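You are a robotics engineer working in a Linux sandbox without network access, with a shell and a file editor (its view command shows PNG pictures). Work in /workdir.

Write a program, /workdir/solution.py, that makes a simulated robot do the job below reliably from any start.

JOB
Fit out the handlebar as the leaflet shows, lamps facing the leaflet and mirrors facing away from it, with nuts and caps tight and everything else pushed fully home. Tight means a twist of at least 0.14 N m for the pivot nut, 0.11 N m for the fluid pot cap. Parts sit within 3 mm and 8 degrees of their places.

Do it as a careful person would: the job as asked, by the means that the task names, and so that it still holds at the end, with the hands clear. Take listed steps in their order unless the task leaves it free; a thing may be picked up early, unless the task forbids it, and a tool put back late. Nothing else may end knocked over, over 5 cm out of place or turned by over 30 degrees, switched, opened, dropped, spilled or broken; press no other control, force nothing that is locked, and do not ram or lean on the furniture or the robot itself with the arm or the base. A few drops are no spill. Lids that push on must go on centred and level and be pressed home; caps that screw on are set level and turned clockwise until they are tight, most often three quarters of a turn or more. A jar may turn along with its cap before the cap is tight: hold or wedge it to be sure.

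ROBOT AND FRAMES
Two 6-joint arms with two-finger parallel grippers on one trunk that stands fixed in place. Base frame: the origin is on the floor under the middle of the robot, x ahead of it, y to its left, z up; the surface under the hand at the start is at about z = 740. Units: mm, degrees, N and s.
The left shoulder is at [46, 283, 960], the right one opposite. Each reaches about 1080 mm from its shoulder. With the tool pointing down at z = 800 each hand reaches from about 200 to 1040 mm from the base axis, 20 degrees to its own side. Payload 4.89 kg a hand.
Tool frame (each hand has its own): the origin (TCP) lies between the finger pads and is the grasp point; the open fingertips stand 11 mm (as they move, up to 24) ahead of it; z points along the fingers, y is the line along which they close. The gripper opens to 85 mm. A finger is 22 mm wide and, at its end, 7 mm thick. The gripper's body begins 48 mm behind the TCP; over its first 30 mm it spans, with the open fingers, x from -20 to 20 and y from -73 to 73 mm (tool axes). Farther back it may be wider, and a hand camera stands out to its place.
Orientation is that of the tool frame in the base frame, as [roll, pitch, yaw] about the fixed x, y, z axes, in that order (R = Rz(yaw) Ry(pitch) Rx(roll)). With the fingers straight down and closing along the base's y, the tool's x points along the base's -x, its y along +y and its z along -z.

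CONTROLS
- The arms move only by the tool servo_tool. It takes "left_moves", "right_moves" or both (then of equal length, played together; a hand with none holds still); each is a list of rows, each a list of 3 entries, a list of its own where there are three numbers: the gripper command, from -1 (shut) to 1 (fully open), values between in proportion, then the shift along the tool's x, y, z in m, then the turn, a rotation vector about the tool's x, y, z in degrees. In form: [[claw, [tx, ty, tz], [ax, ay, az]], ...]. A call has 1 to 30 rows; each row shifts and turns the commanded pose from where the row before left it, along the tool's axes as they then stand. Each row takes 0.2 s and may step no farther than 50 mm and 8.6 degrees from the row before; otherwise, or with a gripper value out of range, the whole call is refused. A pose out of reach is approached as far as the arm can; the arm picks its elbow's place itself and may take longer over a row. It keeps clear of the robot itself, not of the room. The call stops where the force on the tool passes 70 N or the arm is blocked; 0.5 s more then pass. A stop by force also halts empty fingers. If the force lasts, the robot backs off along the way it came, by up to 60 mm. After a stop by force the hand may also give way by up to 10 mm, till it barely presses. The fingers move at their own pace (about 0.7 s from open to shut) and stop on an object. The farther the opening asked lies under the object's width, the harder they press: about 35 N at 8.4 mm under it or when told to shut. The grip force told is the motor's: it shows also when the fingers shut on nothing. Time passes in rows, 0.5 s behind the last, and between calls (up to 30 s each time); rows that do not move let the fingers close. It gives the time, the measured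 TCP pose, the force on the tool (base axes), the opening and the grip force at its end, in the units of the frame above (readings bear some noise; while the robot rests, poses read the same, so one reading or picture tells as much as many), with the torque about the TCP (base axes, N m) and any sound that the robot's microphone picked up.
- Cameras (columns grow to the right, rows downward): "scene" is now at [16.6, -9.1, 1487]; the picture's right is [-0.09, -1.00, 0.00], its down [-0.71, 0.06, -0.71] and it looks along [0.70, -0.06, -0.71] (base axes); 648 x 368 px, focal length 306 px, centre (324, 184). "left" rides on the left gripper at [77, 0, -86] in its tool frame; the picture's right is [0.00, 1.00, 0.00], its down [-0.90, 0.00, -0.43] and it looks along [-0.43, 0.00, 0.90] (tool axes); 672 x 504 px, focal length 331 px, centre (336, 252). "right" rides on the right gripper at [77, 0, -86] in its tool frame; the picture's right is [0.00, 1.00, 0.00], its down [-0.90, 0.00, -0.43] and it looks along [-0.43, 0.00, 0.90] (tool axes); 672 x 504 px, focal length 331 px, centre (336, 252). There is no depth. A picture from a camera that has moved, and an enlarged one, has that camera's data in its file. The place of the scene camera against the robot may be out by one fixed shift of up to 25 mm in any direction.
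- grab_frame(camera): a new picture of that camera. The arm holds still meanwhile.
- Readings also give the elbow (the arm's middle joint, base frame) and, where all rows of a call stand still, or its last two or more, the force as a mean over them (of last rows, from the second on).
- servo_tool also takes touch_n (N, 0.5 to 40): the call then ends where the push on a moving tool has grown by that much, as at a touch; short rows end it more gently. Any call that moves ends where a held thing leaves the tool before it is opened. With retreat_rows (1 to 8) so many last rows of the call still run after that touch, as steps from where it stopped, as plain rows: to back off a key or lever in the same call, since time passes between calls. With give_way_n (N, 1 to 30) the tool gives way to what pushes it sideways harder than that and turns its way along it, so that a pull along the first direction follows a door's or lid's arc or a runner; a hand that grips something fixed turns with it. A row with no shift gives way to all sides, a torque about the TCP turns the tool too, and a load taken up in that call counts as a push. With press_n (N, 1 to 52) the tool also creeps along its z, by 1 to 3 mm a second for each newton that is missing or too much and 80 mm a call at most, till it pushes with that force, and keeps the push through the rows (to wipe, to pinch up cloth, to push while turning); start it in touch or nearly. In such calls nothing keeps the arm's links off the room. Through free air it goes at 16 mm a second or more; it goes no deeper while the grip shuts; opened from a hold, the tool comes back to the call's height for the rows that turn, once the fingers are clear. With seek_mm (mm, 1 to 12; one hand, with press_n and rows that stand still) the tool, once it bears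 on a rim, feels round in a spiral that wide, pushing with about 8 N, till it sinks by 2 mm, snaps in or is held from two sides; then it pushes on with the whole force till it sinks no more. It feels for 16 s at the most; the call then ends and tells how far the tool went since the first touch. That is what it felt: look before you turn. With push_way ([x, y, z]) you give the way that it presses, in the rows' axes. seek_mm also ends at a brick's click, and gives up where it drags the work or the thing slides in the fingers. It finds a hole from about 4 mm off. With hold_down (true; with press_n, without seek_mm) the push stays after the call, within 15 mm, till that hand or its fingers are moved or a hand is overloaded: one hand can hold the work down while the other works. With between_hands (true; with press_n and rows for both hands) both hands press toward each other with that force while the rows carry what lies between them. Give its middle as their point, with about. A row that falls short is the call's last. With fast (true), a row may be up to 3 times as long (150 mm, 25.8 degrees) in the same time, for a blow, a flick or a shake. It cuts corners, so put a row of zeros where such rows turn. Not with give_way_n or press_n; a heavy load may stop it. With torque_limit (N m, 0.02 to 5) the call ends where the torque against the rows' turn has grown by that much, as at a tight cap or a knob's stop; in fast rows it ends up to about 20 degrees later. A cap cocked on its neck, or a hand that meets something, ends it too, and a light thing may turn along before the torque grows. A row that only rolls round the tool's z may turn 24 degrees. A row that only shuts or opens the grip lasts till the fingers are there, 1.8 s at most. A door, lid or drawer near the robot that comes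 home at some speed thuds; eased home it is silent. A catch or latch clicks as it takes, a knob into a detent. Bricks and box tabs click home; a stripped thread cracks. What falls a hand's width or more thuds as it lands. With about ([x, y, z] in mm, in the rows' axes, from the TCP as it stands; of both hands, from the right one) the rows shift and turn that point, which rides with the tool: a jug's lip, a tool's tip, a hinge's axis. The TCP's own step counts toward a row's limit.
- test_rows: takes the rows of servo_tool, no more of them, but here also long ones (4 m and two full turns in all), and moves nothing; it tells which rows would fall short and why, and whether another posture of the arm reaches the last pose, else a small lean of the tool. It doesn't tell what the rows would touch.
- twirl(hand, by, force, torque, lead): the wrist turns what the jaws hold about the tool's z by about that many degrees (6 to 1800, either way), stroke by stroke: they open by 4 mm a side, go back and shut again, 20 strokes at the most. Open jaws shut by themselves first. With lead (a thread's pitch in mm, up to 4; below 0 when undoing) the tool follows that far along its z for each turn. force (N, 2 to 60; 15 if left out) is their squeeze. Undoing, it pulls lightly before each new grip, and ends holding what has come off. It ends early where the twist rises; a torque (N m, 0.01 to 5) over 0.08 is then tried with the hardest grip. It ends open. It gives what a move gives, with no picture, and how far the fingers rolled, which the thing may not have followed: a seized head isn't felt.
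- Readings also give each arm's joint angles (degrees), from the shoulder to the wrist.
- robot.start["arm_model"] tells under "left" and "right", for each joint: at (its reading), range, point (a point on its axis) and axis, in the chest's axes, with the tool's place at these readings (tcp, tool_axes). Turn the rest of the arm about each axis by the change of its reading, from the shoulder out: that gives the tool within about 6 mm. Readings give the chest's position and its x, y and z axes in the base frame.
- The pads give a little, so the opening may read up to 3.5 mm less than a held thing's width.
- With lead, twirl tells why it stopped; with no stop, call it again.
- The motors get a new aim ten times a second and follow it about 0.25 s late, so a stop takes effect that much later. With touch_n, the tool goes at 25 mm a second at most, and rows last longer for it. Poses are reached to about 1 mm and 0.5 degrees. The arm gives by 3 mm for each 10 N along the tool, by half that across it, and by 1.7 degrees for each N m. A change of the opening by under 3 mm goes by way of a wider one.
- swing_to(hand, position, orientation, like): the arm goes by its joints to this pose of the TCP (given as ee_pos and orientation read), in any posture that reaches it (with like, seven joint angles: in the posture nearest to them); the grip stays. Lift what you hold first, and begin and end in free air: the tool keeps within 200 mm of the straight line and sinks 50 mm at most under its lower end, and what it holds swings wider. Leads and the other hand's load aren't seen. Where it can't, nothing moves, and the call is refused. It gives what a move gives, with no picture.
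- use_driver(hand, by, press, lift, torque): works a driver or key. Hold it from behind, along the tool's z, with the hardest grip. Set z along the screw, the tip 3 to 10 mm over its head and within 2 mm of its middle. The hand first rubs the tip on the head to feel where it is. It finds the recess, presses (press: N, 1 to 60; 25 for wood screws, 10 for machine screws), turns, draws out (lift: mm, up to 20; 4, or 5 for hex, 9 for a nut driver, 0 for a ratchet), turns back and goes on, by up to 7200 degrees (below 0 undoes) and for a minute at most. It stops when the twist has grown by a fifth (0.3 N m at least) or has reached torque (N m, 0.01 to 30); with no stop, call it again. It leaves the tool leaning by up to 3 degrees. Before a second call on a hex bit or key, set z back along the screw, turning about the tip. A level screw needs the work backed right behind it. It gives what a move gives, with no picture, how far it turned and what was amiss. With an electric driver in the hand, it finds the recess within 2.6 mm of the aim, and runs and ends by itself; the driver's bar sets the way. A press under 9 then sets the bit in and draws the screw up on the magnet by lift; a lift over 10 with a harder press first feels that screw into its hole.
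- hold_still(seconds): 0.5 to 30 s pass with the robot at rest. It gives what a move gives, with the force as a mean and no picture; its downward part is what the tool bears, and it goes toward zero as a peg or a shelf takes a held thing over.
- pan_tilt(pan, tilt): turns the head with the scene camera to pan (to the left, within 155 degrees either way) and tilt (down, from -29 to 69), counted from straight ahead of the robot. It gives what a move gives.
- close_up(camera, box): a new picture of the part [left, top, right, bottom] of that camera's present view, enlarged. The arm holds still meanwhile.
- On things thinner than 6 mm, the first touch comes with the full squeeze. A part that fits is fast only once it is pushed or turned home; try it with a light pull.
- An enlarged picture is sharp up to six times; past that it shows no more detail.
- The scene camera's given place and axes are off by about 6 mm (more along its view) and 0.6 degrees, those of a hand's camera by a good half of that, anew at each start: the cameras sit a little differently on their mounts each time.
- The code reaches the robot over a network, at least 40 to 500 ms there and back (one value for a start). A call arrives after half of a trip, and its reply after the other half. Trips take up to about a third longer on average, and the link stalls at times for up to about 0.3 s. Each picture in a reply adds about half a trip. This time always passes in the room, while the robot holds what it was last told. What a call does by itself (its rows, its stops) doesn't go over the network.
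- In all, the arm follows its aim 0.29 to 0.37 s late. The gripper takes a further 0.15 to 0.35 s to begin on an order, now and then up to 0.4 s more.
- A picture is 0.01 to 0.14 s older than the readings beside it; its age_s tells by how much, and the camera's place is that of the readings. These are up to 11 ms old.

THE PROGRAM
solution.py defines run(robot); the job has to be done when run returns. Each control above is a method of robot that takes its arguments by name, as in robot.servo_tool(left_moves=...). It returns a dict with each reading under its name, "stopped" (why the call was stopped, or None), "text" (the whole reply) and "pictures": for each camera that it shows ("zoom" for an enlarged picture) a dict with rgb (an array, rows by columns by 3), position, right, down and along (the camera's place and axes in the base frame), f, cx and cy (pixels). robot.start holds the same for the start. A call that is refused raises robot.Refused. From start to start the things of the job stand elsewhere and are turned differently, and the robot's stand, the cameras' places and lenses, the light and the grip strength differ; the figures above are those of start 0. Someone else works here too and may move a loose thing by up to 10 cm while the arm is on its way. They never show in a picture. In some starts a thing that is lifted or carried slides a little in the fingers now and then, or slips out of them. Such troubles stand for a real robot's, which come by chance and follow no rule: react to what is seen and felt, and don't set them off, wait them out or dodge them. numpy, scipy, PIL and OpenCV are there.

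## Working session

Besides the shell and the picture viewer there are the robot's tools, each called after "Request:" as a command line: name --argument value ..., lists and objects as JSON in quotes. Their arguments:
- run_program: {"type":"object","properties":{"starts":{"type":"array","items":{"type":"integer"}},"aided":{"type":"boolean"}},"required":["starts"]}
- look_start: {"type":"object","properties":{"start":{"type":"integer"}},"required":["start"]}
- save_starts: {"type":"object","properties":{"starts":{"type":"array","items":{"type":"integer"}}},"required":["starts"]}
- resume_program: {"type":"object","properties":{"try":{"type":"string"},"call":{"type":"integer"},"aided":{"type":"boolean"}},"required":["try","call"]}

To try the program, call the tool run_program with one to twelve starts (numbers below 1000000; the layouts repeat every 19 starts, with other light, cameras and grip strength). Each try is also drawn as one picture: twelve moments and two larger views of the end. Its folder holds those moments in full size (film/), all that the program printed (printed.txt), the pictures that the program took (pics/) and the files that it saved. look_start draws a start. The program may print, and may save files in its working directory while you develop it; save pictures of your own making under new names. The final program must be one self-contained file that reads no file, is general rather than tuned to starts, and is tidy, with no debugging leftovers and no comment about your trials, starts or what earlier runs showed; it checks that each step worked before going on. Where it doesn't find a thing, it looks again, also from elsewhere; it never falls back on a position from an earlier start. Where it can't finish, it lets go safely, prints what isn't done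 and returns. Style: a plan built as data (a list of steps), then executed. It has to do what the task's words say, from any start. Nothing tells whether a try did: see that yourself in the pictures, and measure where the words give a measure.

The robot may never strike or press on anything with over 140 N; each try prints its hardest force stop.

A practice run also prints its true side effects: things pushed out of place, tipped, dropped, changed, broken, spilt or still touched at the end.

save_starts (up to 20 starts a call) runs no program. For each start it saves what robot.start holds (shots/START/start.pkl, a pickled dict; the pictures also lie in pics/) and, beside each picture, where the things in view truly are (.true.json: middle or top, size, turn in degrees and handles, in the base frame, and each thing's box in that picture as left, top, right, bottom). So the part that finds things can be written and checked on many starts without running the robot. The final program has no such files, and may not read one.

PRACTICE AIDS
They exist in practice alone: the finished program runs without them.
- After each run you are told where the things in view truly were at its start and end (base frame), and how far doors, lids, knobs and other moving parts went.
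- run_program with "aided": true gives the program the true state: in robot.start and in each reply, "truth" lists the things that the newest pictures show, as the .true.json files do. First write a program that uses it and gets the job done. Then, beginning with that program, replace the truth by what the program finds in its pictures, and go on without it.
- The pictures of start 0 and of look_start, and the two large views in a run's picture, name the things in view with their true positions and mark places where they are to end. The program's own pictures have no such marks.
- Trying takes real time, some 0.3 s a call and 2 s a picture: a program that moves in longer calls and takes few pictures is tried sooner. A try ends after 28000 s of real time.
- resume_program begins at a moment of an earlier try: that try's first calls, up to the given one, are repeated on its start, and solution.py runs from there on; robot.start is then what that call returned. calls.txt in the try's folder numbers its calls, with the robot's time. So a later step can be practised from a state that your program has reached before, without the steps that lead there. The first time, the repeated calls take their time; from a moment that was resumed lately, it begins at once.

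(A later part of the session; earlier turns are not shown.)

```bash
cd /workdir && cat src/f_grasps.py src/g_bench.py
```

```text
# ---------------------------------------------------------------- choosing grasps

LOOK = Pose((-20, 0, -85))  # from a grasp to the pose from which the camera sees the part best
BACK = Pose((0, 0, -45))  # from a grasp to where the fingers are clear of the part
LIFT = 25  # frees any part from its stand
SPARE, LET_GO = 14, 7  # how much wider than a part the fingers open to take it and to leave it
MAX_TILT = 60


@lru_cache
def gripper_skin(opening):
    """Points all over the fingers, the palm, the camera and the wrist, in the tool frame."""
    palm, *fingers = finger_solids(opening)
    bulk = [palm, block(None, (35, 102), (-24, 24), (-125, -72)), lathed(None, Z, (0, 0, 0), [(-300, 55), (-150, 48)])]
    return np.vstack([solid.skin(4) for solid in fingers[:2]] + [solid.skin(7) for solid in fingers[2:]]
                     + [solid.skin(12) for solid in bulk])


def gripper_at(tools, opening):
    return np.vstack([tool.place(gripper_skin(round(opening))) for tool in tools])


def room(points, things, enough=6.0):
    """How near the points come to any of the things, given as (pose, solids) pairs."""
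    for pose, solids in things:
        local = pose.inverse().place(points)
        local = local[within(local, np.vstack([solid.points for solid in solids]), enough)]
        for solid in solids:
            near = local[within(local, solid.points, enough)]
            if len(near):
                enough = min(enough, (near @ solid.planes[:, :3].T + solid.planes[:, 3]).max(axis=1).min())
    return enough


def within(points, others, margin):
    return ((points > others.min(axis=0) - margin) & (points < others.max(axis=0) + margin)).all(axis=1)


def approach(tool):
    """Poses along the way to and from a grasp."""
    return [tool, tool @ Pose(BACK.p / 2), tool @ BACK, tool @ LOOK]


def awkwardness(side, tool):
    """How hard it is for that side's arm to hold its tool like this; it cannot point far back at the robot."""
    if tilt(tool.R) > MAX_TILT + 1 or abs(twist(tool.R)) > 135 or tool.R[0, 2] < -0.5:
        return np.inf
    return tilt(tool.R) + 0.1 * abs(twist(tool.R) - twist(outward(side)))


def lowest(tool, grasp):
    """The height over the table of the lowest point of the gripper, open or shut."""
    return min(gripper_at([tool], grasp.width + extra)[:, 2].min() for extra in (0, SPARE)) - TABLE


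def can_take(pose, grasp):
    tool = pose @ grasp.tool
    return tilt(tool.R) <= MAX_TILT + 1 and lowest(tool, grasp) > 1


def can_fit(part, grasp, things):
    """Whether the part can be brought home in this grasp. What is screwed on must be held along its axis."""
    tool = part.home @ grasp.tool
    if awkwardness(part.side, tool) == np.inf or (part.thread and grasp.cost > 0):
        return False
    path = approach(tool) + [tool - part.way * part.run * share for share in (0.3, 0.6, 1)]
    return room(gripper_at(path, grasp.width + LET_GO), things + [(part.home, part.solids)], 1) > 0.5


def drop_poses(part, grasp):
    """For each way of lying that this grasp can give the part: its number, a cost and the pose to let go in.

    Where the gripper cannot lay the part flat, it lets it go leaning, to topple the rest of the way.
    """
    drops = []
    for (number, rest), spin in itertools.product(enumerate(part.rests), part.spins):
        tool = rest @ spin @ grasp.tool
        lean = max(0, tilt(tool.R) - 50)
        if lean <= 41:
            pose = Pose(R=turn(unit(np.cross(tool.R[:, 2], -Z) + 1e-9), lean)) @ rest @ spin
            pose = pose + Z * (TABLE - pose.place(part.points)[:, 2].min())
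            fall = max(0, 1 - lowest(pose @ grasp.tool, grasp))
            if fall < 16:
                drops.append((number, 3 * lean + 5 * fall, pose + Z * fall))
    return drops


def detours(part, things):
    """For each way of lying, how often the part must still be laid down before it can be fitted."""
    usable = [[grasp for grasp in part.grasps if any(can_take(rest @ spin, grasp) for spin in part.spins)]
              for rest in part.rests]
    counts = [0 if any(can_fit(part, grasp, things) for grasp in grasps) else np.inf for grasps in usable]
    leads = [{number for grasp in grasps for number, _, _ in drop_poses(part, grasp)} for grasps in usable]
    for _ in range(3):
        counts = [min([count] + [1 + counts[number] for number in lead]) for count, lead in zip(counts, leads)]
    return counts


def cheapest(options, room_for):
    """The cheapest of the (cost, ...) options, where a tight fit costs extra and none at all is out."""
    best, best_cost = None, np.inf
    for cost, *option in sorted(options, key=lambda option: option[0]):
        if cost >= best_cost:
            break
        space = room_for(*option)
        if space > 1 and cost + 10 * (6 - space) < best_cost:
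            best, best_cost = option, cost + 10 * (6 - space)
    return best


def choose_grasp(part, things):
    """A grasp for the part as it lies, best one in which it can be fitted. Round parts are spun to suit."""
    def room_for(pose, grasp):
        tool = pose @ grasp.tool
        path = approach(tool) + [tool + LIFT * Z, tool @ BACK + LIFT * Z]
        return min(room(gripper_at(path, grasp.width + SPARE), things),
                   3 * room(gripper_at(path[:3], grasp.width + SPARE), [(pose, part.solids)], 2))

    options = [(grasp.cost + awkwardness(part.side, pose @ grasp.tool), pose, grasp)
               for pose in (part.pose @ spin for spin in part.spins) for grasp in part.grasps if can_take(pose, grasp)]
    fits = lru_cache(None)(lambda grasp: can_fit(part, grasp, things))
    choice = cheapest(options, lambda pose, grasp: room_for(pose, grasp) if fits(grasp) else 0)
    if not choice:
        counts = detours(part, things)
        onward = lru_cache(None)(lambda grasp: min(
            [np.inf] + [300 * counts[number] + cost for number, cost, _ in drop_poses(part, grasp)]))
        choice = cheapest([(cost - 0.8 * grasp.cost + onward(grasp), pose, grasp) for cost, pose, grasp in options],
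                          room_for)
    if not choice:
        raise Trouble("the fingers cannot get at it")
    part.pose, grasp = choice
    return grasp


def choose_drop(part, grasp, things, stands, area):
    """A free spot within the area, and a pose in which to leave the held part there for a better grasp."""
    counts, options = detours(part, things), []
    spots = [np.array([x, y, 0]) for x in np.arange(*area[:, 0], 20) for y in np.arange(*area[:, 1], 20)]
    drops = [(300 * counts[number] + cost, pose) for number, cost, pose in drop_poses(part, grasp)]
    for (cost, pose), heading in itertools.product(sorted(drops, key=lambda drop: drop[0])[:3], range(0, 360, 30)):
        pose = Pose(R=turn(Z, heading)) @ pose
        cost += awkwardness(part.side, pose @ grasp.tool) + 0.2 * min(pose.apart(s)[1] for s in part.spins)
        pose = pose - pose.place(part.middle) * (1, 1, 0)
        options += [(cost + 0.2 * np.linalg.norm(spot - part.pose.p), pose + spot) for spot in spots]
    skin = np.vstack([solid.skin(10) for solid in part.solids])

    def room_for(pose):
        shadow = pose.place(skin) * (1, 1, 0) + Z * (TABLE + 5)
        overhead = np.vstack([shadow + Z * height for height in (0, 40, 80, 100)])
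        if not within(shadow[:, :2], area, 0).all() or room(shadow, stands, 8) < 8 or room(overhead, things, 22) < 22:
            return 0
        return room(gripper_at(approach(pose @ grasp.tool), grasp.width + SPARE), things + stands)

    choice = cheapest(options, room_for)
    if not choice:
        raise Trouble("there is no room to lay it down")
    return choice[0]


# ---------------------------------------------------------------- finding things

REACH = np.array([(-245, -230), (170, 540)])  # where the left hand searches; the right one's area mirrors it
FOUND = 0.65  # the match that it takes to have found a thing


class Bench:
    """What is known about the bar and the parts, and the looking that keeps it up to date."""

    def __init__(self, robot):
        self.hands = {1: Hand(robot, "left", 1), -1: Hand(robot, "right", -1)}
        self.parts = catalogue()
        self.stands, self.places = [], []

    def things(self, but=None):
        return [(Pose(), BAR)] + [(part.pose, part.solids) for part in self.parts.values()
                                  if part.pose and part is not but]

    def park(self, side):
        hand, rest = self.hands[side], Pose((-220, 480 * side, 260), outward(side))
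        if hand.aim.apart(rest)[0] > 80:
            hand.opening = WIDE_OPEN
            hand.travel(rest)

    def call(self, side):
        """That side's hand, after the other one has made room for it."""
        self.park(-side)
        return self.hands[side]

    def look(self, hand, part=None, tool=None):
        """A picture of a part, taken from the given pose of the tool or from where it is."""
        if tool:
            hand.travel(tool)
        view = hand.look()
        view.screens = self.things(but=part) if part else []
        return view

    def find_bar(self, hand):
        poses = [Pose(R=turn(Z, heading)) for heading in range(-20, 21, 2)]
        for x, y in ((0, 0), (-90, 0), (0, 200), (0, -200), (90, 0)):
            view = self.look(hand, tool=station(np.array([x, y, 0]), 380, 70))
            guesses = [refine([view], BAR, guess, [X, Y, Z], [Z], (10, 6, 4, 3))
                       for guess in sweep(view, BAR, poses, np.array([(x - 100, y - 120), (x + 100, y + 120)]))]
            for guess in sorted(guesses, key=lambda guess: -match([view], BAR, guess))[:1]:
                if match([view], BAR, guess) > 0.45:
                    for each in self.hands.values():
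                        each.rebase(guess)
                    return
        raise Trouble("the handlebar is not to be seen")

    def survey(self, side):
        """Measure the bar and the hand's camera on it, then find the parts that this hand will fit."""
        hand = self.call(side)
        hand.jaws(WIDE_OPEN)
        if hand.frame is WORKPLACE:
            self.find_bar(hand)
        views = [self.look(hand, tool=station(np.array([10, 20 * side, -10]), 280, elevation, heading * side))
                 for elevation, heading in ((68, 0), (52, 70), (27, 0), (52, -80))]
        hand.mount, bar = calibrate(views, BAR, Pose())
        hand.rebase(bar, views)
        if match(views, BAR, Pose()) < 0.45:
            raise Trouble("the handlebar does not look as the leaflet shows it")
        views += [self.look(hand, tool=station(np.array([x, y * side, z]), 330, elevation))
                  for x, y, z, elevation in ((-140, 110, -90, 80), (-120, 360, -90, 80), (100, 380, -40, 50))]
        for part in self.parts.values():
            if part.side == side:
                part.pose = self.identify(part, views, part.laid_out())
                part.lost = not part.pose
                if part.pose:
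                    self.note_place(part)

    def note_place(self, part):
        """Where a part was laid out there is table, and maybe a stand, with its twin on the other side."""
        corners = part.pose.place(part.points)[:, :2]
        self.places.append(corners)
        for mirror in (1, -1) if part.on_stand else ():
            xs, ys = np.transpose([corners.min(axis=0) - 10, corners.max(axis=0) + 10])
            self.stands.append((Pose(), [block(None, xs, mirror * ys, (TABLE, TABLE + 18))]))

    def identify(self, part, views, poses, near=None):
        """Where the views show a part lying in one of these ways, if at all. Of twins, the one on its own side."""
        others = self.things(but=part)
        area = np.sort(REACH * (1, part.side), axis=0) if near is None else near[:2] + [[-100], [100]]
        for view in views:
            view.screens = others
        sightings = []
        for view in views:
            for pose in sweep(view, part.solids, poses, area, keep=3 + len(poses) // 30):
                pose = refine([view], part.solids, pose, [X, Y], [Z], (4, 3, 2))
                if (match([view], part.solids, pose) > FOUND - 0.1 and room(pose.place([part.middle]), others) > 4
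                        and all(max(pose.apart(other)) > 4 for _, other in sightings)):
                    pose = refine(views, part.solids, pose, [X, Y], [Z], (3, 2))
                    sightings.append((match(views, part.solids, pose), pose))
        sightings = [(score + 0.06 * np.tanh(part.side * pose.p[1] / 80), pose)
                     for score, pose in sightings if score > FOUND]
        return max(sightings, key=lambda sighting: sighting[0])[1] if sightings else None

    def search(self, hand, part):
        """Look for a part where it was last, then from one place after another, and confirm it from aside.

        Returns the views that show it.
        """
        last = part.pose.place(part.middle) if part.pose else np.array([-140, 110 * part.side, TABLE])
        spots = [np.array([x, y * part.side, TABLE + 10]) for x in (-140, 70) for y in (-90, 130, 370)]
        spots = [np.append(last[:2], TABLE + 10)] + sorted(spots, key=lambda spot: np.linalg.norm(spot - last))
        tools = [station(spot, 350, 80) for spot in spots]
        tools += [station(np.array([20, y * part.side, TABLE]), 400, 45) for y in (0, 300)]
        part.pose, hand.opening, poses = None, WIDE_OPEN, part.laid_out() + part.tumbled()
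        for tool in filter(self.clear, tools):
            views = [self.look(hand, part, tool)]
            guess = self.identify(part, views, poses)
            if guess:
                middle = guess.place(part.middle)
                asides = [station(middle, 380, 58, heading * part.side) for heading in (-45, 45, 0)]
                views += [self.look(hand, part, aside) for aside in list(filter(self.clear, asides))[:2]]
                part.pose = self.identify(part, views, poses, middle)
            if part.pose:
                part.lost = False
                return views
        raise Trouble("it is not to be seen")

    def clear(self, tool):
        return room(gripper_at([tool], WIDE_OPEN), self.things(), 20) >= 20

    def sight(self, hand, part):
        """Go over a part and measure how it lies. Returns the grasp to take it with."""
        views = []
        for _ in range(5):
            if part.lost:
                views = self.search(hand, part)
                part.pose = refine(views, part.solids, part.pose, [X, Y, Z], [X, Y, Z], (4, 3, 2, 2))
            grasp = choose_grasp(part, self.things(but=part))
            hand.opening = grasp.width + SPARE
            close = self.look(hand, part, part.pose @ grasp.tool @ LOOK)
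            pose = refine(views + [close], part.solids, part.pose, *([[X, Y, Z]] * 2 if views else ([X, Y], [Z])))
            part.lost = match([close], part.solids, pose) < FOUND - 0.1
            if not part.lost:
                distance, angle = pose.apart(part.pose)
                part.pose = pose
                if distance < 5 and angle < 8:
                    return grasp
        raise Trouble("its place cannot be made out")
```

```bash
cd /workdir && cat src/h_fitter.py src/i_plan.py dev.py lib.py
```

```text
# ---------------------------------------------------------------- fitting a part

ATTEMPTS = 8
HOVER = 8  # the gap between a part and its first touch when it is lined up
PUSH = 18


class Fitting:
    """The work on one part, from the table to its home."""

    def __init__(self, bench, name):
        self.bench, self.part = bench, bench.parts[name]
        self.hand = bench.call(self.part.side)
        self.grasp = None
        self.hold = None  # the part's pose in the tool's frame, while the hand has it
        self.misses = 0

    def run(self):
        part = self.part
        for _ in range(ATTEMPTS):
            try:
                if not self.hold:
                    self.pick_up()
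                if self.misses < 2 and can_fit(part, self.grasp, self.bench.things(but=part)):
                    self.put_on()
                    part.pose, part.fitted = part.home, True
                    return
                self.lay_down()
            except Trouble as trouble:
                print(f"{part.name}: {trouble}")
                self.back_off()
        if self.hold:
            self.lay_down()
        raise Trouble(f"the {part.name} would not go on")

    def holding(self):
        return self.hand.opening == 0 and abs(self.hand.gap - self.grasp.width) < 3.5

    def check_grip(self):
        if not self.holding():
            raise Trouble("it is not between the fingers")

    def let_go(self, spare):
        """Open the fingers, draw them back and look at the part."""
        hand, self.hold = self.hand, None
        if hand.opening == 0:
            hand.jaws(max(hand.gap, self.grasp.width) + spare)
        tool = hand.aim
        hand.move((tool @ BACK, 12), (tool @ LOOK, 25))
        return self.bench.look(hand, self.part)

    def back_off(self):
        """After a trouble, bring the hand into free air, with the part if it still has it."""
        hand, part = self.hand, self.part
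        if self.hold and self.holding():
            self.misses += 1
            inside = (part.home.p - (hand.pose @ self.hold).p)
            if np.linalg.norm(inside - part.way * (inside @ part.way)) < 15:
                hand.feel(hand.aim - part.way * max(0, part.run + HOVER - inside @ part.way), touch=30)
            return
        if self.hold:
            part.pose, self.hold = hand.pose @ self.hold, None
            part.lost = True
        if hand.opening == 0:
            hand.jaws(self.grasp.width + SPARE)
        if hand.aim.p[2] < TRAVEL_HEIGHT - 20:
            hand.feel(hand.aim @ BACK, touch=20)

    def pick_up(self):
        hand, part = self.hand, self.part
        self.grasp = self.bench.sight(hand, part)
        tool = part.pose @ self.grasp.tool
        hand.move(tool @ BACK, step=25)
        hand.feel(tool)
        if hand.pose.apart(tool)[0] > 4:
            part.lost = True
            raise Trouble("the fingers met something on the way to it")
        hand.jaws(0)
        self.check_grip()
        self.hold = Pose((hand.pose.inverse() @ tool).p * (1, 0, 1)) @ self.grasp.tool.inverse()
        self.first_view, self.first_hold, self.misses = self.bench.look(hand, part), self.hold, 0
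        hand.move((hand.aim + LIFT * Z, 5), (hand.aim @ BACK + LIFT * Z, 25))
        self.check_grip()

    def carry(self, pose):
        """Bring the held part to a pose, high enough to pass over everything."""
        hand, tool = self.hand, pose @ self.hold.inverse()
        held = self.hold.place(self.part.points)
        hanging = -min((held @ R[2]).min() for R in (hand.aim.R, tool.R))
        hand.travel(tool, height=max(TRAVEL_HEIGHT, 75 + hanging))
        self.check_grip()

    def lay_down(self):
        bench, hand, part = self.bench, self.hand, self.part
        places = np.vstack(bench.places)
        area = np.array([places.min(axis=0), places.max(axis=0)])
        pose = choose_drop(part, self.grasp, bench.things(but=part), bench.stands, area)
        self.carry(pose + 20 * Z)
        hand.feel(pose @ self.hold.inverse() - 1.5 * Z, touch=3, step=3)
        hand.unload(-Z)
        part.pose, part.lost = pose, True
        self.let_go(SPARE)

    def put_on(self):
        hand, part = self.hand, self.part
        hover = part.home - part.way * (part.run + HOVER)
        self.carry(hover)
        self.check_hold()
        hand.sounds = ""
        self.seat()
        if part.thread:
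            self.screw_on()
            return
        hand.press(PUSH, part.way)
        hand.unload(part.way)
        self.check_grip()
        view = self.let_go(LET_GO)
        self.check_home(view)

    def check_hold(self):
        self.bench.look(self.hand, self.part)

    def check_home(self, view):
        pass

    def short(self):
        """How far the held part still is from its home."""
        return (self.part.home.p - (self.hand.pose @ self.hold).p) @ self.part.way

    def seat(self):
        """Push the part on; wherever it bears too early, feel round for the way in."""
        hand, part = self.hand, self.part
        slack = part.thread.lift + 1.5 if part.thread else 3
        for spiral in (4, 4, 7):
            hand.feel(hand.aim + part.way * (self.short() + 3))
            self.check_grip()
            if self.short() < slack and not part.thread:
                return
            hand.press(8 if part.thread else 15, part.way, seek_mm=spiral)
            self.check_grip()
            if self.short() < slack:
                return
        raise Trouble(f"it stops {self.short():.0f} mm short of its home")

    def screw_on(self):
        hand, part = self.hand, self.part
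        thread, lever = part.thread, self.bench.parts.get(part.name.replace("nut", "lever"))
        self.hold, part.lost = None, True
        turned, tight = hand.twirl(thread.angle - 110, thread)
        if lever is not part and not tight:
            self.straighten(lever)
        if not tight:
            more, tight = hand.twirl(900, thread)
            turned += more
        if not tight:
            raise Trouble("it does not come tight")
        view = self.let_go(SPARE)
        self.check_home(view)

    def straighten(self, lever):
        """A turning nut drags its lever round, so set the lever's end right before the nut bites."""
        hand = self.hand
        nut = Pose(hand.pose.p, outward(hand.side))
        end = lever.solids[1].points.mean(axis=0)
        tool = lever.home @ Pose(R=turn(Z, 0.7)) @ Pose(end + Z * (finger_reach(14) - 12), outward(hand.side))
        hand.move((hand.aim + 60 * Z, 15), tool + 70 * Z)
        hand.jaws(45)
        hand.move(tool, step=15)
        for opening in (25, 14, 45):
            hand.jaws(opening)
        hand.move((tool + 70 * Z, 25), nut + 60 * Z)
        hand.jaws(self.grasp.width + SPARE)
        hand.move(nut + 20 * Z, step=20)
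        hand.feel(nut)


# ---------------------------------------------------------------- the plan

def fit(bench, name):
    Fitting(bench, name).run()


PLAN = [
    (Bench.survey, 1), (Bench.survey, -1),
    (fit, "right switch pod"), (fit, "left switch pod"),
    (fit, "left grip"), (fit, "right grip"), (fit, "right weight"), (fit, "left weight"),
    (fit, "left lever"), (fit, "right lever"), (fit, "right nut"), (fit, "left nut"),
    (fit, "key"), (fit, "left cap"), (fit, "right cap"),
    (fit, "display"), (fit, "right indicator"), (fit, "left indicator"), (fit, "headlamp"),
    (fit, "left mirror"), (fit, "right mirror"),
]


def run(robot):
    bench = Bench(robot)
    try:
        for action, subject in PLAN:
            action(bench, subject)
    except (Trouble, robot.Refused) as trouble:
        print(f"Stopped: {trouble}")
    for side in bench.hands:
        bench.park(side)
    left_over = [part.name for part in bench.parts.values() if not part.fitted]
    print("Not done: " + ", ".join(left_over) if left_over else "The handlebar is fitted out.")


# ================================================================ development hooks
import pickle, sys, time
DEV = dict(n=0, t=0, part=None, fit=None, t0=time.time())
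TRUE = {'pod': 'switch pod', 'grip': 'ribbed grip', 'weight': 'weight', 'lever': 'lever', 'nut': 'nut', 'cap': 'cap', 'key': 'key',
        'display': 'display', 'indicator': 'indicator', 'headlamp': 'headl', 'mirror': 'mirror'}
def _f(P): return '%s %s' % (P.p.round(1).tolist(), np.degrees(Rotation.from_matrix(P.R).as_rotvec()).round(1).tolist()) if P else None
def say(*a): print('%4d' % DEV['t'], *a)
_read = Hand.read
def read(self, reply):
    DEV['t'] = reply['time']; _read(self, reply)
    if reply.get('heard'): say('   heard', reply['heard'])
    if self.stopped and 'changed by as much' not in self.stopped and 'sank and bears' not in self.stopped: say('   STOP', self.stopped, _f(self.pose), self.gap)
Hand.read = read
def look(self):
    g = self.robot.grab_frame(camera=self.name); pic = g['pictures'][self.name]
    fr = sys._getframe(1); fr = fr.f_back if fr.f_code.co_name == 'look' else fr
    tag = fr.f_code.co_name; F = DEV['fit']; DEV['n'] += 1
    pp = lambda P: (P.p, P.R) if P else None
    truth = []
    if F:
        est = (self.pose @ F.hold) if F.hold else F.part.pose
        mid = self.frame.place(est.place((F.part.points.max(0) + F.part.points.min(0)) / 2)) if est else np.zeros(3)
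        truth = [t for t in g.get('truth', []) if TRUE[F.part.name.split()[-1]] in t['name']]
        for t in sorted(truth, key=lambda t: np.linalg.norm(t['centre'] - mid))[:1]:
            say('   #%d %s true' % (DEV['n'], tag), t['centre'], t['yaw'], t['tilt'], 'minus est', (t['centre'] - mid).round(1).tolist() if tag != 'let_go' else '')
    pickle.dump(dict(hand=self.name, tag=tag, part=F.part.name if F else None, t=DEV['t'], tool=pp(self.pose), mount=pp(self.mount), frame=pp(self.frame), gap=self.gap,
                     hold=pp(F.hold) if F else None, truth=g.get('truth'), poses={n: pp(p.pose) for n, p in DEV['bench'].parts.items()},
                     jpg=cv2.imencode('.jpg', pic['rgb'][:, :, ::-1], [cv2.IMWRITE_JPEG_QUALITY, 97, cv2.IMWRITE_JPEG_SAMPLING_FACTOR, cv2.IMWRITE_JPEG_SAMPLING_FACTOR_444])[1],
                     pic={k: pic[k] for k in ('f', 'cx', 'cy')}), open('log_%03d.pkl' % DEV['n'], 'wb'))
    return View(pic, self.pose, self.mount, self.gap)
Hand.look = look
def wrap(cls, name, before=None, after=None):
    f = getattr(cls, name)
    def g(*a, **k):
        if before: before(*a, **k)
        r = f(*a, **k)
        if after: after(r, *a, **k)
        return r
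    setattr(cls, name, g)
def _state(tag):
    def f(r, h, *a, **k):
        F = DEV['fit']
        if F and F.hold and F.part.home.apart(h.pose @ F.hold)[0] < F.part.run + 15:
            say('  ', tag if 'seek_mm' not in k else 'seek', ((h.pose @ F.hold).p - F.part.home.p).round(1).tolist(), 'F', h.force.round().astype(int).tolist(), 'gap', h.gap, 'S' if h.stopped else '')
    return f
wrap(Hand, 'feel', after=_state('feel')); wrap(Hand, 'press', after=_state('press'))
wrap(Hand, 'twirl', after=lambda r, h, *a: say('   twirl', r, _f(h.pose), h.gap))
wrap(Bench, '__init__', after=lambda r, b, *a: DEV.update(bench=b))
wrap(Bench, 'survey', after=lambda r, b, s: say('survey', _f(b.hands[s].frame), 'mount', _f(HAND_CAMERA.inverse() @ b.hands[s].mount), 'lost', [p.name for p in b.parts.values() if p.lost], 'real %d' % (time.time() - DEV['t0'])))
wrap(Bench, 'search', before=lambda b, h, p: say('   SEARCH', p.name), after=lambda r, b, h, p: say('   found', _f(p.pose), 'match %.2f' % match(r, p.solids, p.pose)))
wrap(Bench, 'sight', after=lambda g, b, h, p: say('   sighted', _f(p.pose), 'grasp cost', g.cost, 'tilt %d twist %d' % (tilt((p.pose @ g.tool).R), twist((p.pose @ g.tool).R))))
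wrap(Fitting, 'run', before=lambda F: (DEV.update(fit=F), say(F.part.name.upper(), 'real %d' % (time.time() - DEV['t0']))))
wrap(Fitting, 'lay_down', before=lambda F: say('   LAY DOWN'), after=lambda r, F: say('   laid', _f(F.part.pose)))
wrap(Fitting, 'pick_up', after=lambda r, F: say('   picked gap', F.hand.gap))
import glob,pickle
exec(''.join(open(f).read() for f in sorted(glob.glob('/workdir/src/*.py'))))
def loadlog(d): return [pickle.load(open(f,'rb')) for f in sorted(glob.glob(d+'/log_*.pkl'))]
def gam(im,g): return (255*(im/255.)**g).astype(np.uint8)
def tile(ims,out,cols):
    h=max(i.shape[0] for i in ims);w=max(i.shape[1] for i in ims)
    ims=[cv2.copyMakeBorder(i,0,h-i.shape[0]+2,0,w-i.shape[1]+2,0) for i in ims]
    while len(ims)%cols: ims.append(ims[0]*0)
    cv2.imwrite(out,np.vstack([np.hstack(ims[i:i+cols]) for i in range(0,len(ims),cols)]))
def mkview(e,mount,frame=Pose()):
    v=View(e['pic'],frame.inverse()@Pose(e['p'],e['R']),mount,e.get('gap',85));v.rgb=e['pic']['rgb'];return v
def overlay(v,solids,pose,size=330,label='',g=0.7,pad=10):
    o=v.outline(solids,pose,spacing=2.5);uv=v.project(o.points)
    if len(uv)==0: return np.zeros((size,size,3),np.uint8)
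    c=(uv.max(0)+uv.min(0))/2;h=(uv.max(0)-uv.min(0)).max()/2+pad;s=size/2/h
    M=np.array([[s,0,size/2-.5-s*(c[0]-.5)],[0,s,size/2-.5-s*(c[1]-.5)]])
    im=cv2.warpAffine(gam(v.rgb[:,:,::-1],g),M,(size,size),flags=cv2.INTER_CUBIC)
    for q in uv[::max(1,int(1.6/s))]:
        q=(q-c)*s+size/2;x,y=int(q[0]),int(q[1])
        if 0<=x<size and 0<=y<size: im[y:y+1+(size>400),x:x+1+(size>400)]=(0,255,0)
    cv2.putText(im,label,(3,12),0,.42,(255,0,255));return im
def fmt(P): return '%s %s'%(P.p.round(1).tolist(),np.degrees(Rotation.from_matrix(P.R).as_rotvec()).round(1).tolist())
def tune(fn,par,obs,reaches=(6,4,3,2,2),free=None,prior=3.0,verbose=True):
    """obs: list of (view,pose). fn(**par)->solids. returns tuned par"""
    par=dict(par);keys=list(free or par);x0=np.array([par[k] for k in keys],float)
    for reach in reaches:
        S=fn(**par);SS=[fn(**{**par,k:par[k]+0.2}) for k in keys];J=[];r=[];w=[]
        for v,P in obs:
            o=v.outline(S,P)
            if len(o.points)==0: continue
            off,cl=v.edges(o,reach*max(1,v.f/600));uv=v.project(o.points);sc=v.f/np.linalg.norm(P.p-v.camera.p)
            sup=lambda s:(v.project(P.place(s.points))@o.normals.T).max(0)
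            H=np.array([sup(s) for s in S]);col=np.array([list(COLOURS).index(s.colour) if s.colour else -1 for s in S])
            own=np.argmin(abs(H-(uv*o.normals).sum(1))+1e3*(col[:,None]!=o.colours),0);i=np.arange(len(own))
            Jv=[]
            for S2 in SS:
                H2=np.array([H[j] if s.points.shape==S[j].points.shape and np.allclose(s.points,S[j].points) else sup(s) for j,s in enumerate(S2)])
                Jv.append((H2-H)[own,i]/0.2)
            k=max(1,v.f/600);J.append(np.array(Jv).T/k);r.append(off/k);w.append(cl)
        J=np.vstack(J);r=np.concatenate(r);w=np.concatenate(w);x=np.array([par[k] for k in keys],float);d=np.zeros(len(keys))
        for s in (1,.5,.25,.25):
            W=w/(1+((r-J@d)/(s*reach))**2);A=J.T*W@J+np.eye(len(keys))/prior**2*3
            d=np.linalg.solve(A,J.T@(W*r)-(x-x0)/prior**2*3)
        for k,v_ in zip(keys,x+d): par[k]=float(v_)
    if verbose: print({k:round(par[k],1) for k in keys},'med',np.median(abs(r[w>.5])).round(2),'weak',[k for k,s in zip(keys,np.sqrt(np.diag(np.linalg.inv(A)))) if s>0.4])
    return par
def loadrun(d):
    out=[]
    for f in sorted(glob.glob(d+'/log_*.pkl')):
        e=pickle.load(open(f,'rb'));e['n']=int(f[-7:-4])
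        for k in ('tool','mount','frame','hold'): e[k]=Pose(*e[k]) if e[k] else None
        e['poses']={n:Pose(*p) if p else None for n,p in e['poses'].items()};out.append(e)
    return out
CAT=catalogue()
def rgb_of(e): return cv2.imdecode(e['jpg'],1)[:,:,::-1].copy()
def view_of(e,screens=True):
    rgb=rgb_of(e);v=View({**e['pic'],'rgb':rgb},e['tool'],e['mount'],e['gap']);v.rgb=rgb
    if screens: v.screens=[(Pose(),BAR)]+[(p,CAT[n].solids) for n,p in e['poses'].items() if p and n!=e['part']]
    return v
```

```bash
cd /workdir && cat runs/016_start29/printed.txt | cut -c1-220 | tail -90; echo; cat runs/016_start31/printed.txt | cut -c1-220; tail -12 runs/016_start31/calls.txt | cut -c1-300
```

```text
 446    #50 search true [630.0, -237.0, 748.0] -90.0 90 minus est [630.0, -237.0, 748.0]
 450    #51 search true [630.0, -237.0, 748.0] -90.0 90 minus est [630.0, -237.0, 748.0]
 450    found [-116.7, -269.2, -89.7] [124.3, 4.4, 124.2] match 0.88
 464    #52 sight true [630.0, -237.0, 748.0] -90.0 90 minus est [0.1, -0.1, -1.2]
 464    sighted [-115.6, -270.5, -92.1] [125.4, 2.8, 126.5] grasp cost 85.0 tilt 12 twist -90
 471    #53 pick_up true [630.0, -237.0, 748.0] -90.0 90 minus est [-0.2, 0.4, -1.2]
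 474    picked gap 11.8
 474    LAY DOWN
 487    #54 let_go true [611.0, -154.0, 748.0] -87.0 90 minus est 
 487    laid [-138.4, -188.7, -77.5] [-59.5, -15.9, -169.1]
 487    SEARCH right lever
 493    #55 search true [611.0, -154.0, 748.0] -87.0 90 minus est [611.0, -154.0, 748.0]
 515    #56 search true [611.0, -154.0, 748.0] -87.0 90 minus est [611.0, -154.0, 748.0]
 519    #57 search true [611.0, -154.0, 748.0] -87.0 90 minus est [611.0, -154.0, 748.0]
 519    found [-126.9, -41.2, -89.7] [6.7, -89.8, -1.3] match 0.92
 537    #58 sight true [611.0, -154.0, 748.0] -87.0 90 minus est [0.1, -0.3, -1.2]
 537    sighted [-127.2, -41.6, -88.7] [6.9, -89.4, -1.5] grasp cost 55.0 tilt 9 twist -93
 543    #59 pick_up true [611.0, -154.0, 748.0] -87.0 90 minus est [0.1, -0.1, -1.0]
 546    picked gap 12.0
 546    LAY DOWN
 556    heard thud
 557    STOP stopped in row 1 (right hand): the held thing left the tool; the commanded pose is now the measured one [-156.8, -123.2, 6.5] [85.7, 111.8, 52.0] 0.1
right lever: stopped in row 1 (right hand): the held thing left the tool; the commanded pose is now the measured one
 561    SEARCH right lever
 566    #60 search true [670.0, -146.0, 749.0] 142.0 101 minus est [670.0, -146.0, 749.0]
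 589    #61 search true [670.0, -146.0, 749.0] 142.0 101 minus est [670.0, -146.0, 749.0]
 593    #62 search true [670.0, -146.0, 749.0] 142.0 101 minus est [670.0, -146.0, 749.0]
 593    found [-17.2, -156.7, -89.7] [-95.9, -51.3, -100.1] match 0.91
 610    #63 sight true [670.0, -146.0, 749.0] 142.0 101 minus est [0.5, 0.4, -1.3]
 610    sighted [-17.4, -156.3, -87.3] [-103.5, -55.5, -94.2] grasp cost 55.0 tilt 21 twist 37
 617    #64 pick_up true [670.0, -146.0, 749.0] 142.0 97 minus est [0.6, 0.1, -0.6]
 620    picked gap 12.2
 620    LAY DOWN
 636    #65 let_go true [588.0, -173.0, 748.0] 113.0 90 minus est 
 636    laid [-146.0, -206.2, -94.1] [-59.5, 15.9, -169.1]
 636    SEARCH right lever
 641    #66 search true [588.0, -173.0, 748.0] 113.0 90 minus est [588.0, -173.0, 748.0]
 662    #67 search true [588.0, -173.0, 748.0] 113.0 90 minus est [588.0, -173.0, 748.0]
 666    #68 search true [588.0, -173.0, 748.0] 113.0 90 minus est [588.0, -173.0, 748.0]
 666    found [-129.8, -202.9, -89.7] [-115.7, -28.6, -117.8] match 0.92
 691    #69 sight true [588.0, -173.0, 748.0] 113.0 90 minus est [0.9, 0.1, -1.9]
 691    sighted [-129.7, -203.4, -88.9] [-116.0, -28.7, -117.4] grasp cost 85.0 tilt 10 twist -112
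 697    #70 pick_up true [588.0, -173.0, 748.0] 113.0 90 minus est [-0.1, 0.3, -1.2]
 700    picked gap 12.0
 700    LAY DOWN
 712    #71 let_go true [599.0, -156.0, 748.0] 91.0 90 minus est 
 712    laid [-138.4, -188.7, -77.5] [-59.5, -15.9, -169.1]
 712    SEARCH right lever
 718    #72 search true [599.0, -156.0, 748.0] 91.0 90 minus est [599.0, -156.0, 748.0]
 740    #73 search true [599.0, -156.0, 748.0] 91.0 90 minus est [599.0, -156.0, 748.0]
 744    #74 search true [599.0, -156.0, 748.0] 91.0 90 minus est [599.0, -156.0, 748.0]
 744    found [-145.8, -189.2, -89.7] [125.1, 6.6, 125.2] match 0.94
 765    #75 sight true [599.0, -156.0, 748.0] 91.0 90 minus est [0.6, -0.1, -1.7]
 765    sighted [-145.6, -189.2, -89.5] [125.0, 6.7, 125.2] grasp cost 85.0 tilt 9 twist -90
 771    #76 pick_up true [599.0, -156.0, 748.0] 91.0 90 minus est [-0.0, -0.0, -0.5]
 775    picked gap 12.0
 775    LAY DOWN
 786    #77 let_go true [602.0, -156.0, 748.0] 92.0 90 minus est 
 786    laid [-138.4, -188.7, -77.5] [-59.5, -15.9, -169.1]
 786    SEARCH right lever
 792    #78 search true [602.0, -156.0, 748.0] 92.0 90 minus est [602.0, -156.0, 748.0]
 813    #79 search true [602.0, -156.0, 748.0] 92.0 90 minus est [602.0, -156.0, 748.0]
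 817    #80 search true [602.0, -156.0, 748.0] 92.0 90 minus est [602.0, -156.0, 748.0]
 817    found [-141.4, -188.9, -89.7] [125.2, 6.8, 125.3] match 0.90
 835    #81 sight true [602.0, -156.0, 748.0] 92.0 90 minus est [-1.6, -0.0, 3.3]
 835    sighted [-141.4, -189.0, -88.9] [123.5, 10.0, 122.9] grasp cost 117.0 tilt 6 twist -90
 842    #82 pick_up true [604.0, -156.0, 748.0] 90.0 90 minus est [-0.0, 0.2, 3.2]
 845    picked gap 12.0
 845    LAY DOWN
right lever: it is not between the fingers
 855    SEARCH right lever
 860    #83 search true [617.0, -157.0, 746.0] 70.0 180 minus est [617.0, -157.0, 746.0]
 883    #84 search true [617.0, -157.0, 746.0] 70.0 180 minus est [617.0, -157.0, 746.0]
 887    #85 search true [617.0, -157.0, 746.0] 70.0 180 minus est [617.0, -157.0, 746.0]
 887    found [-152.2, -184.5, -88.0] [-177.1, 32.1, 0.0] match 0.92
 905    #86 sight true [617.0, -157.0, 746.0] 70.0 180 minus est [0.2, 0.7, -0.9]
 905    sighted [-151.5, -184.8, -88.4] [-175.4, 31.7, 7.3] grasp cost 212.0 tilt 4 twist -69
 911    #87 pick_up true [618.0, -157.0, 746.0] 70.0 179 minus est [0.5, 0.7, -0.9]
 914    picked gap 21.0
 914    LAY DOWN
 936    #88 let_go true [801.0, -377.0, 746.0] 98.0 180 minus est 
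 936    laid [61.1, -408.6, -74.8] [162.5, 14.4, 76.1]
 936    SEARCH right lever
 942    #89 search true [801.0, -377.0, 746.0] 98.0 180 minus est [801.0, -377.0, 746.0]
 951    #90 search true [801.0, -377.0, 746.0] 98.0 180 minus est [801.0, -377.0, 746.0]
 955    #91 search true [801.0, -377.0, 746.0] 98.0 180 minus est [801.0, -377.0, 746.0]
 955    found [66.7, -409.7, -88.0] [179.7, 10.4, -0.0] match 0.84
right lever: the fingers cannot get at it
Stopped: the right lever would not go on
Not done: key, display, headlamp, left nut, left cap, left indicator, left mirror, right lever, right nut, right cap, right indicator, right mirror

  84 RIGHT SWITCH POD real 169
 110    #16 sight true [599.0, -164.0, 766.0] 1.0 90 minus est [28.3, 31.8, -0.3]
 110    SEARCH right switch pod
 115    #17 search true [556.0, 141.0, 764.0] 167.0 90 minus est [556.0, 141.0, 764.0]
 123    #18 search true [556.0, 141.0, 764.0] 167.0 90 minus est [556.0, 141.0, 764.0]
 128    #19 search true [556.0, 141.0, 764.0] 167.0 90 minus est [556.0, 141.0, 764.0]
 128    found [-139.3, -124.2, -78.1] [0.0, -0.0, 0.8] match 0.94
 138    #20 sight true [599.0, -164.0, 766.0] 1.0 90 minus est [0.4, -0.0, -0.5]
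 138    sighted [-139.5, -124.2, -78.2] [-0.2, 0.2, 0.7] grasp cost 0.0 tilt 0 twist -90
 145    #21 pick_up true [598.0, -164.0, 766.0] 1.0 90 minus est [-0.2, -0.0, -0.1]
 148    picked gap 46.9
 152    #22 check_hold true [738.0, -361.0, 840.0] 0.0 90 minus est [0.1, 0.3, -4.4]
 154    feel [-0.1, -150.5, -0.3] F [1, -1, -1] gap 46.9 S
 165    seek [0.8, -70.6, 3.5] F [0, 0, 0] gap 46.9 
 170    heard snap
 170    feel [0.6, 0.0, 3.8] F [1, 3, -3] gap 46.9 S
 171    press [0.6, 0.1, 3.8] F [-5, -22, -4] gap 46.9 
 177    #23 let_go true [739.0, -206.0, 844.0] 0.0 90 minus est 
Stopped: the arm fell short of its aim
Not done: key, display, headlamp, left switch pod, left grip, left weight, left lever, left nut, left cap, left indicator, left mirror, right grip, right weight, right lever, right nut, right cap, right indicator, right 
47 148.3 s servo_tool
48 152.2 s servo_tool
49 152.4 s grab_frame
50 154.0 s servo_tool
51 165.9 s servo_tool
52 170.0 s servo_tool
53 171.4 s servo_tool
54 172.9 s servo_tool
55 174.8 s servo_tool
56 177.1 s servo_tool
57 177.3 s grab_frame
58 181.2 s servo_tool
```

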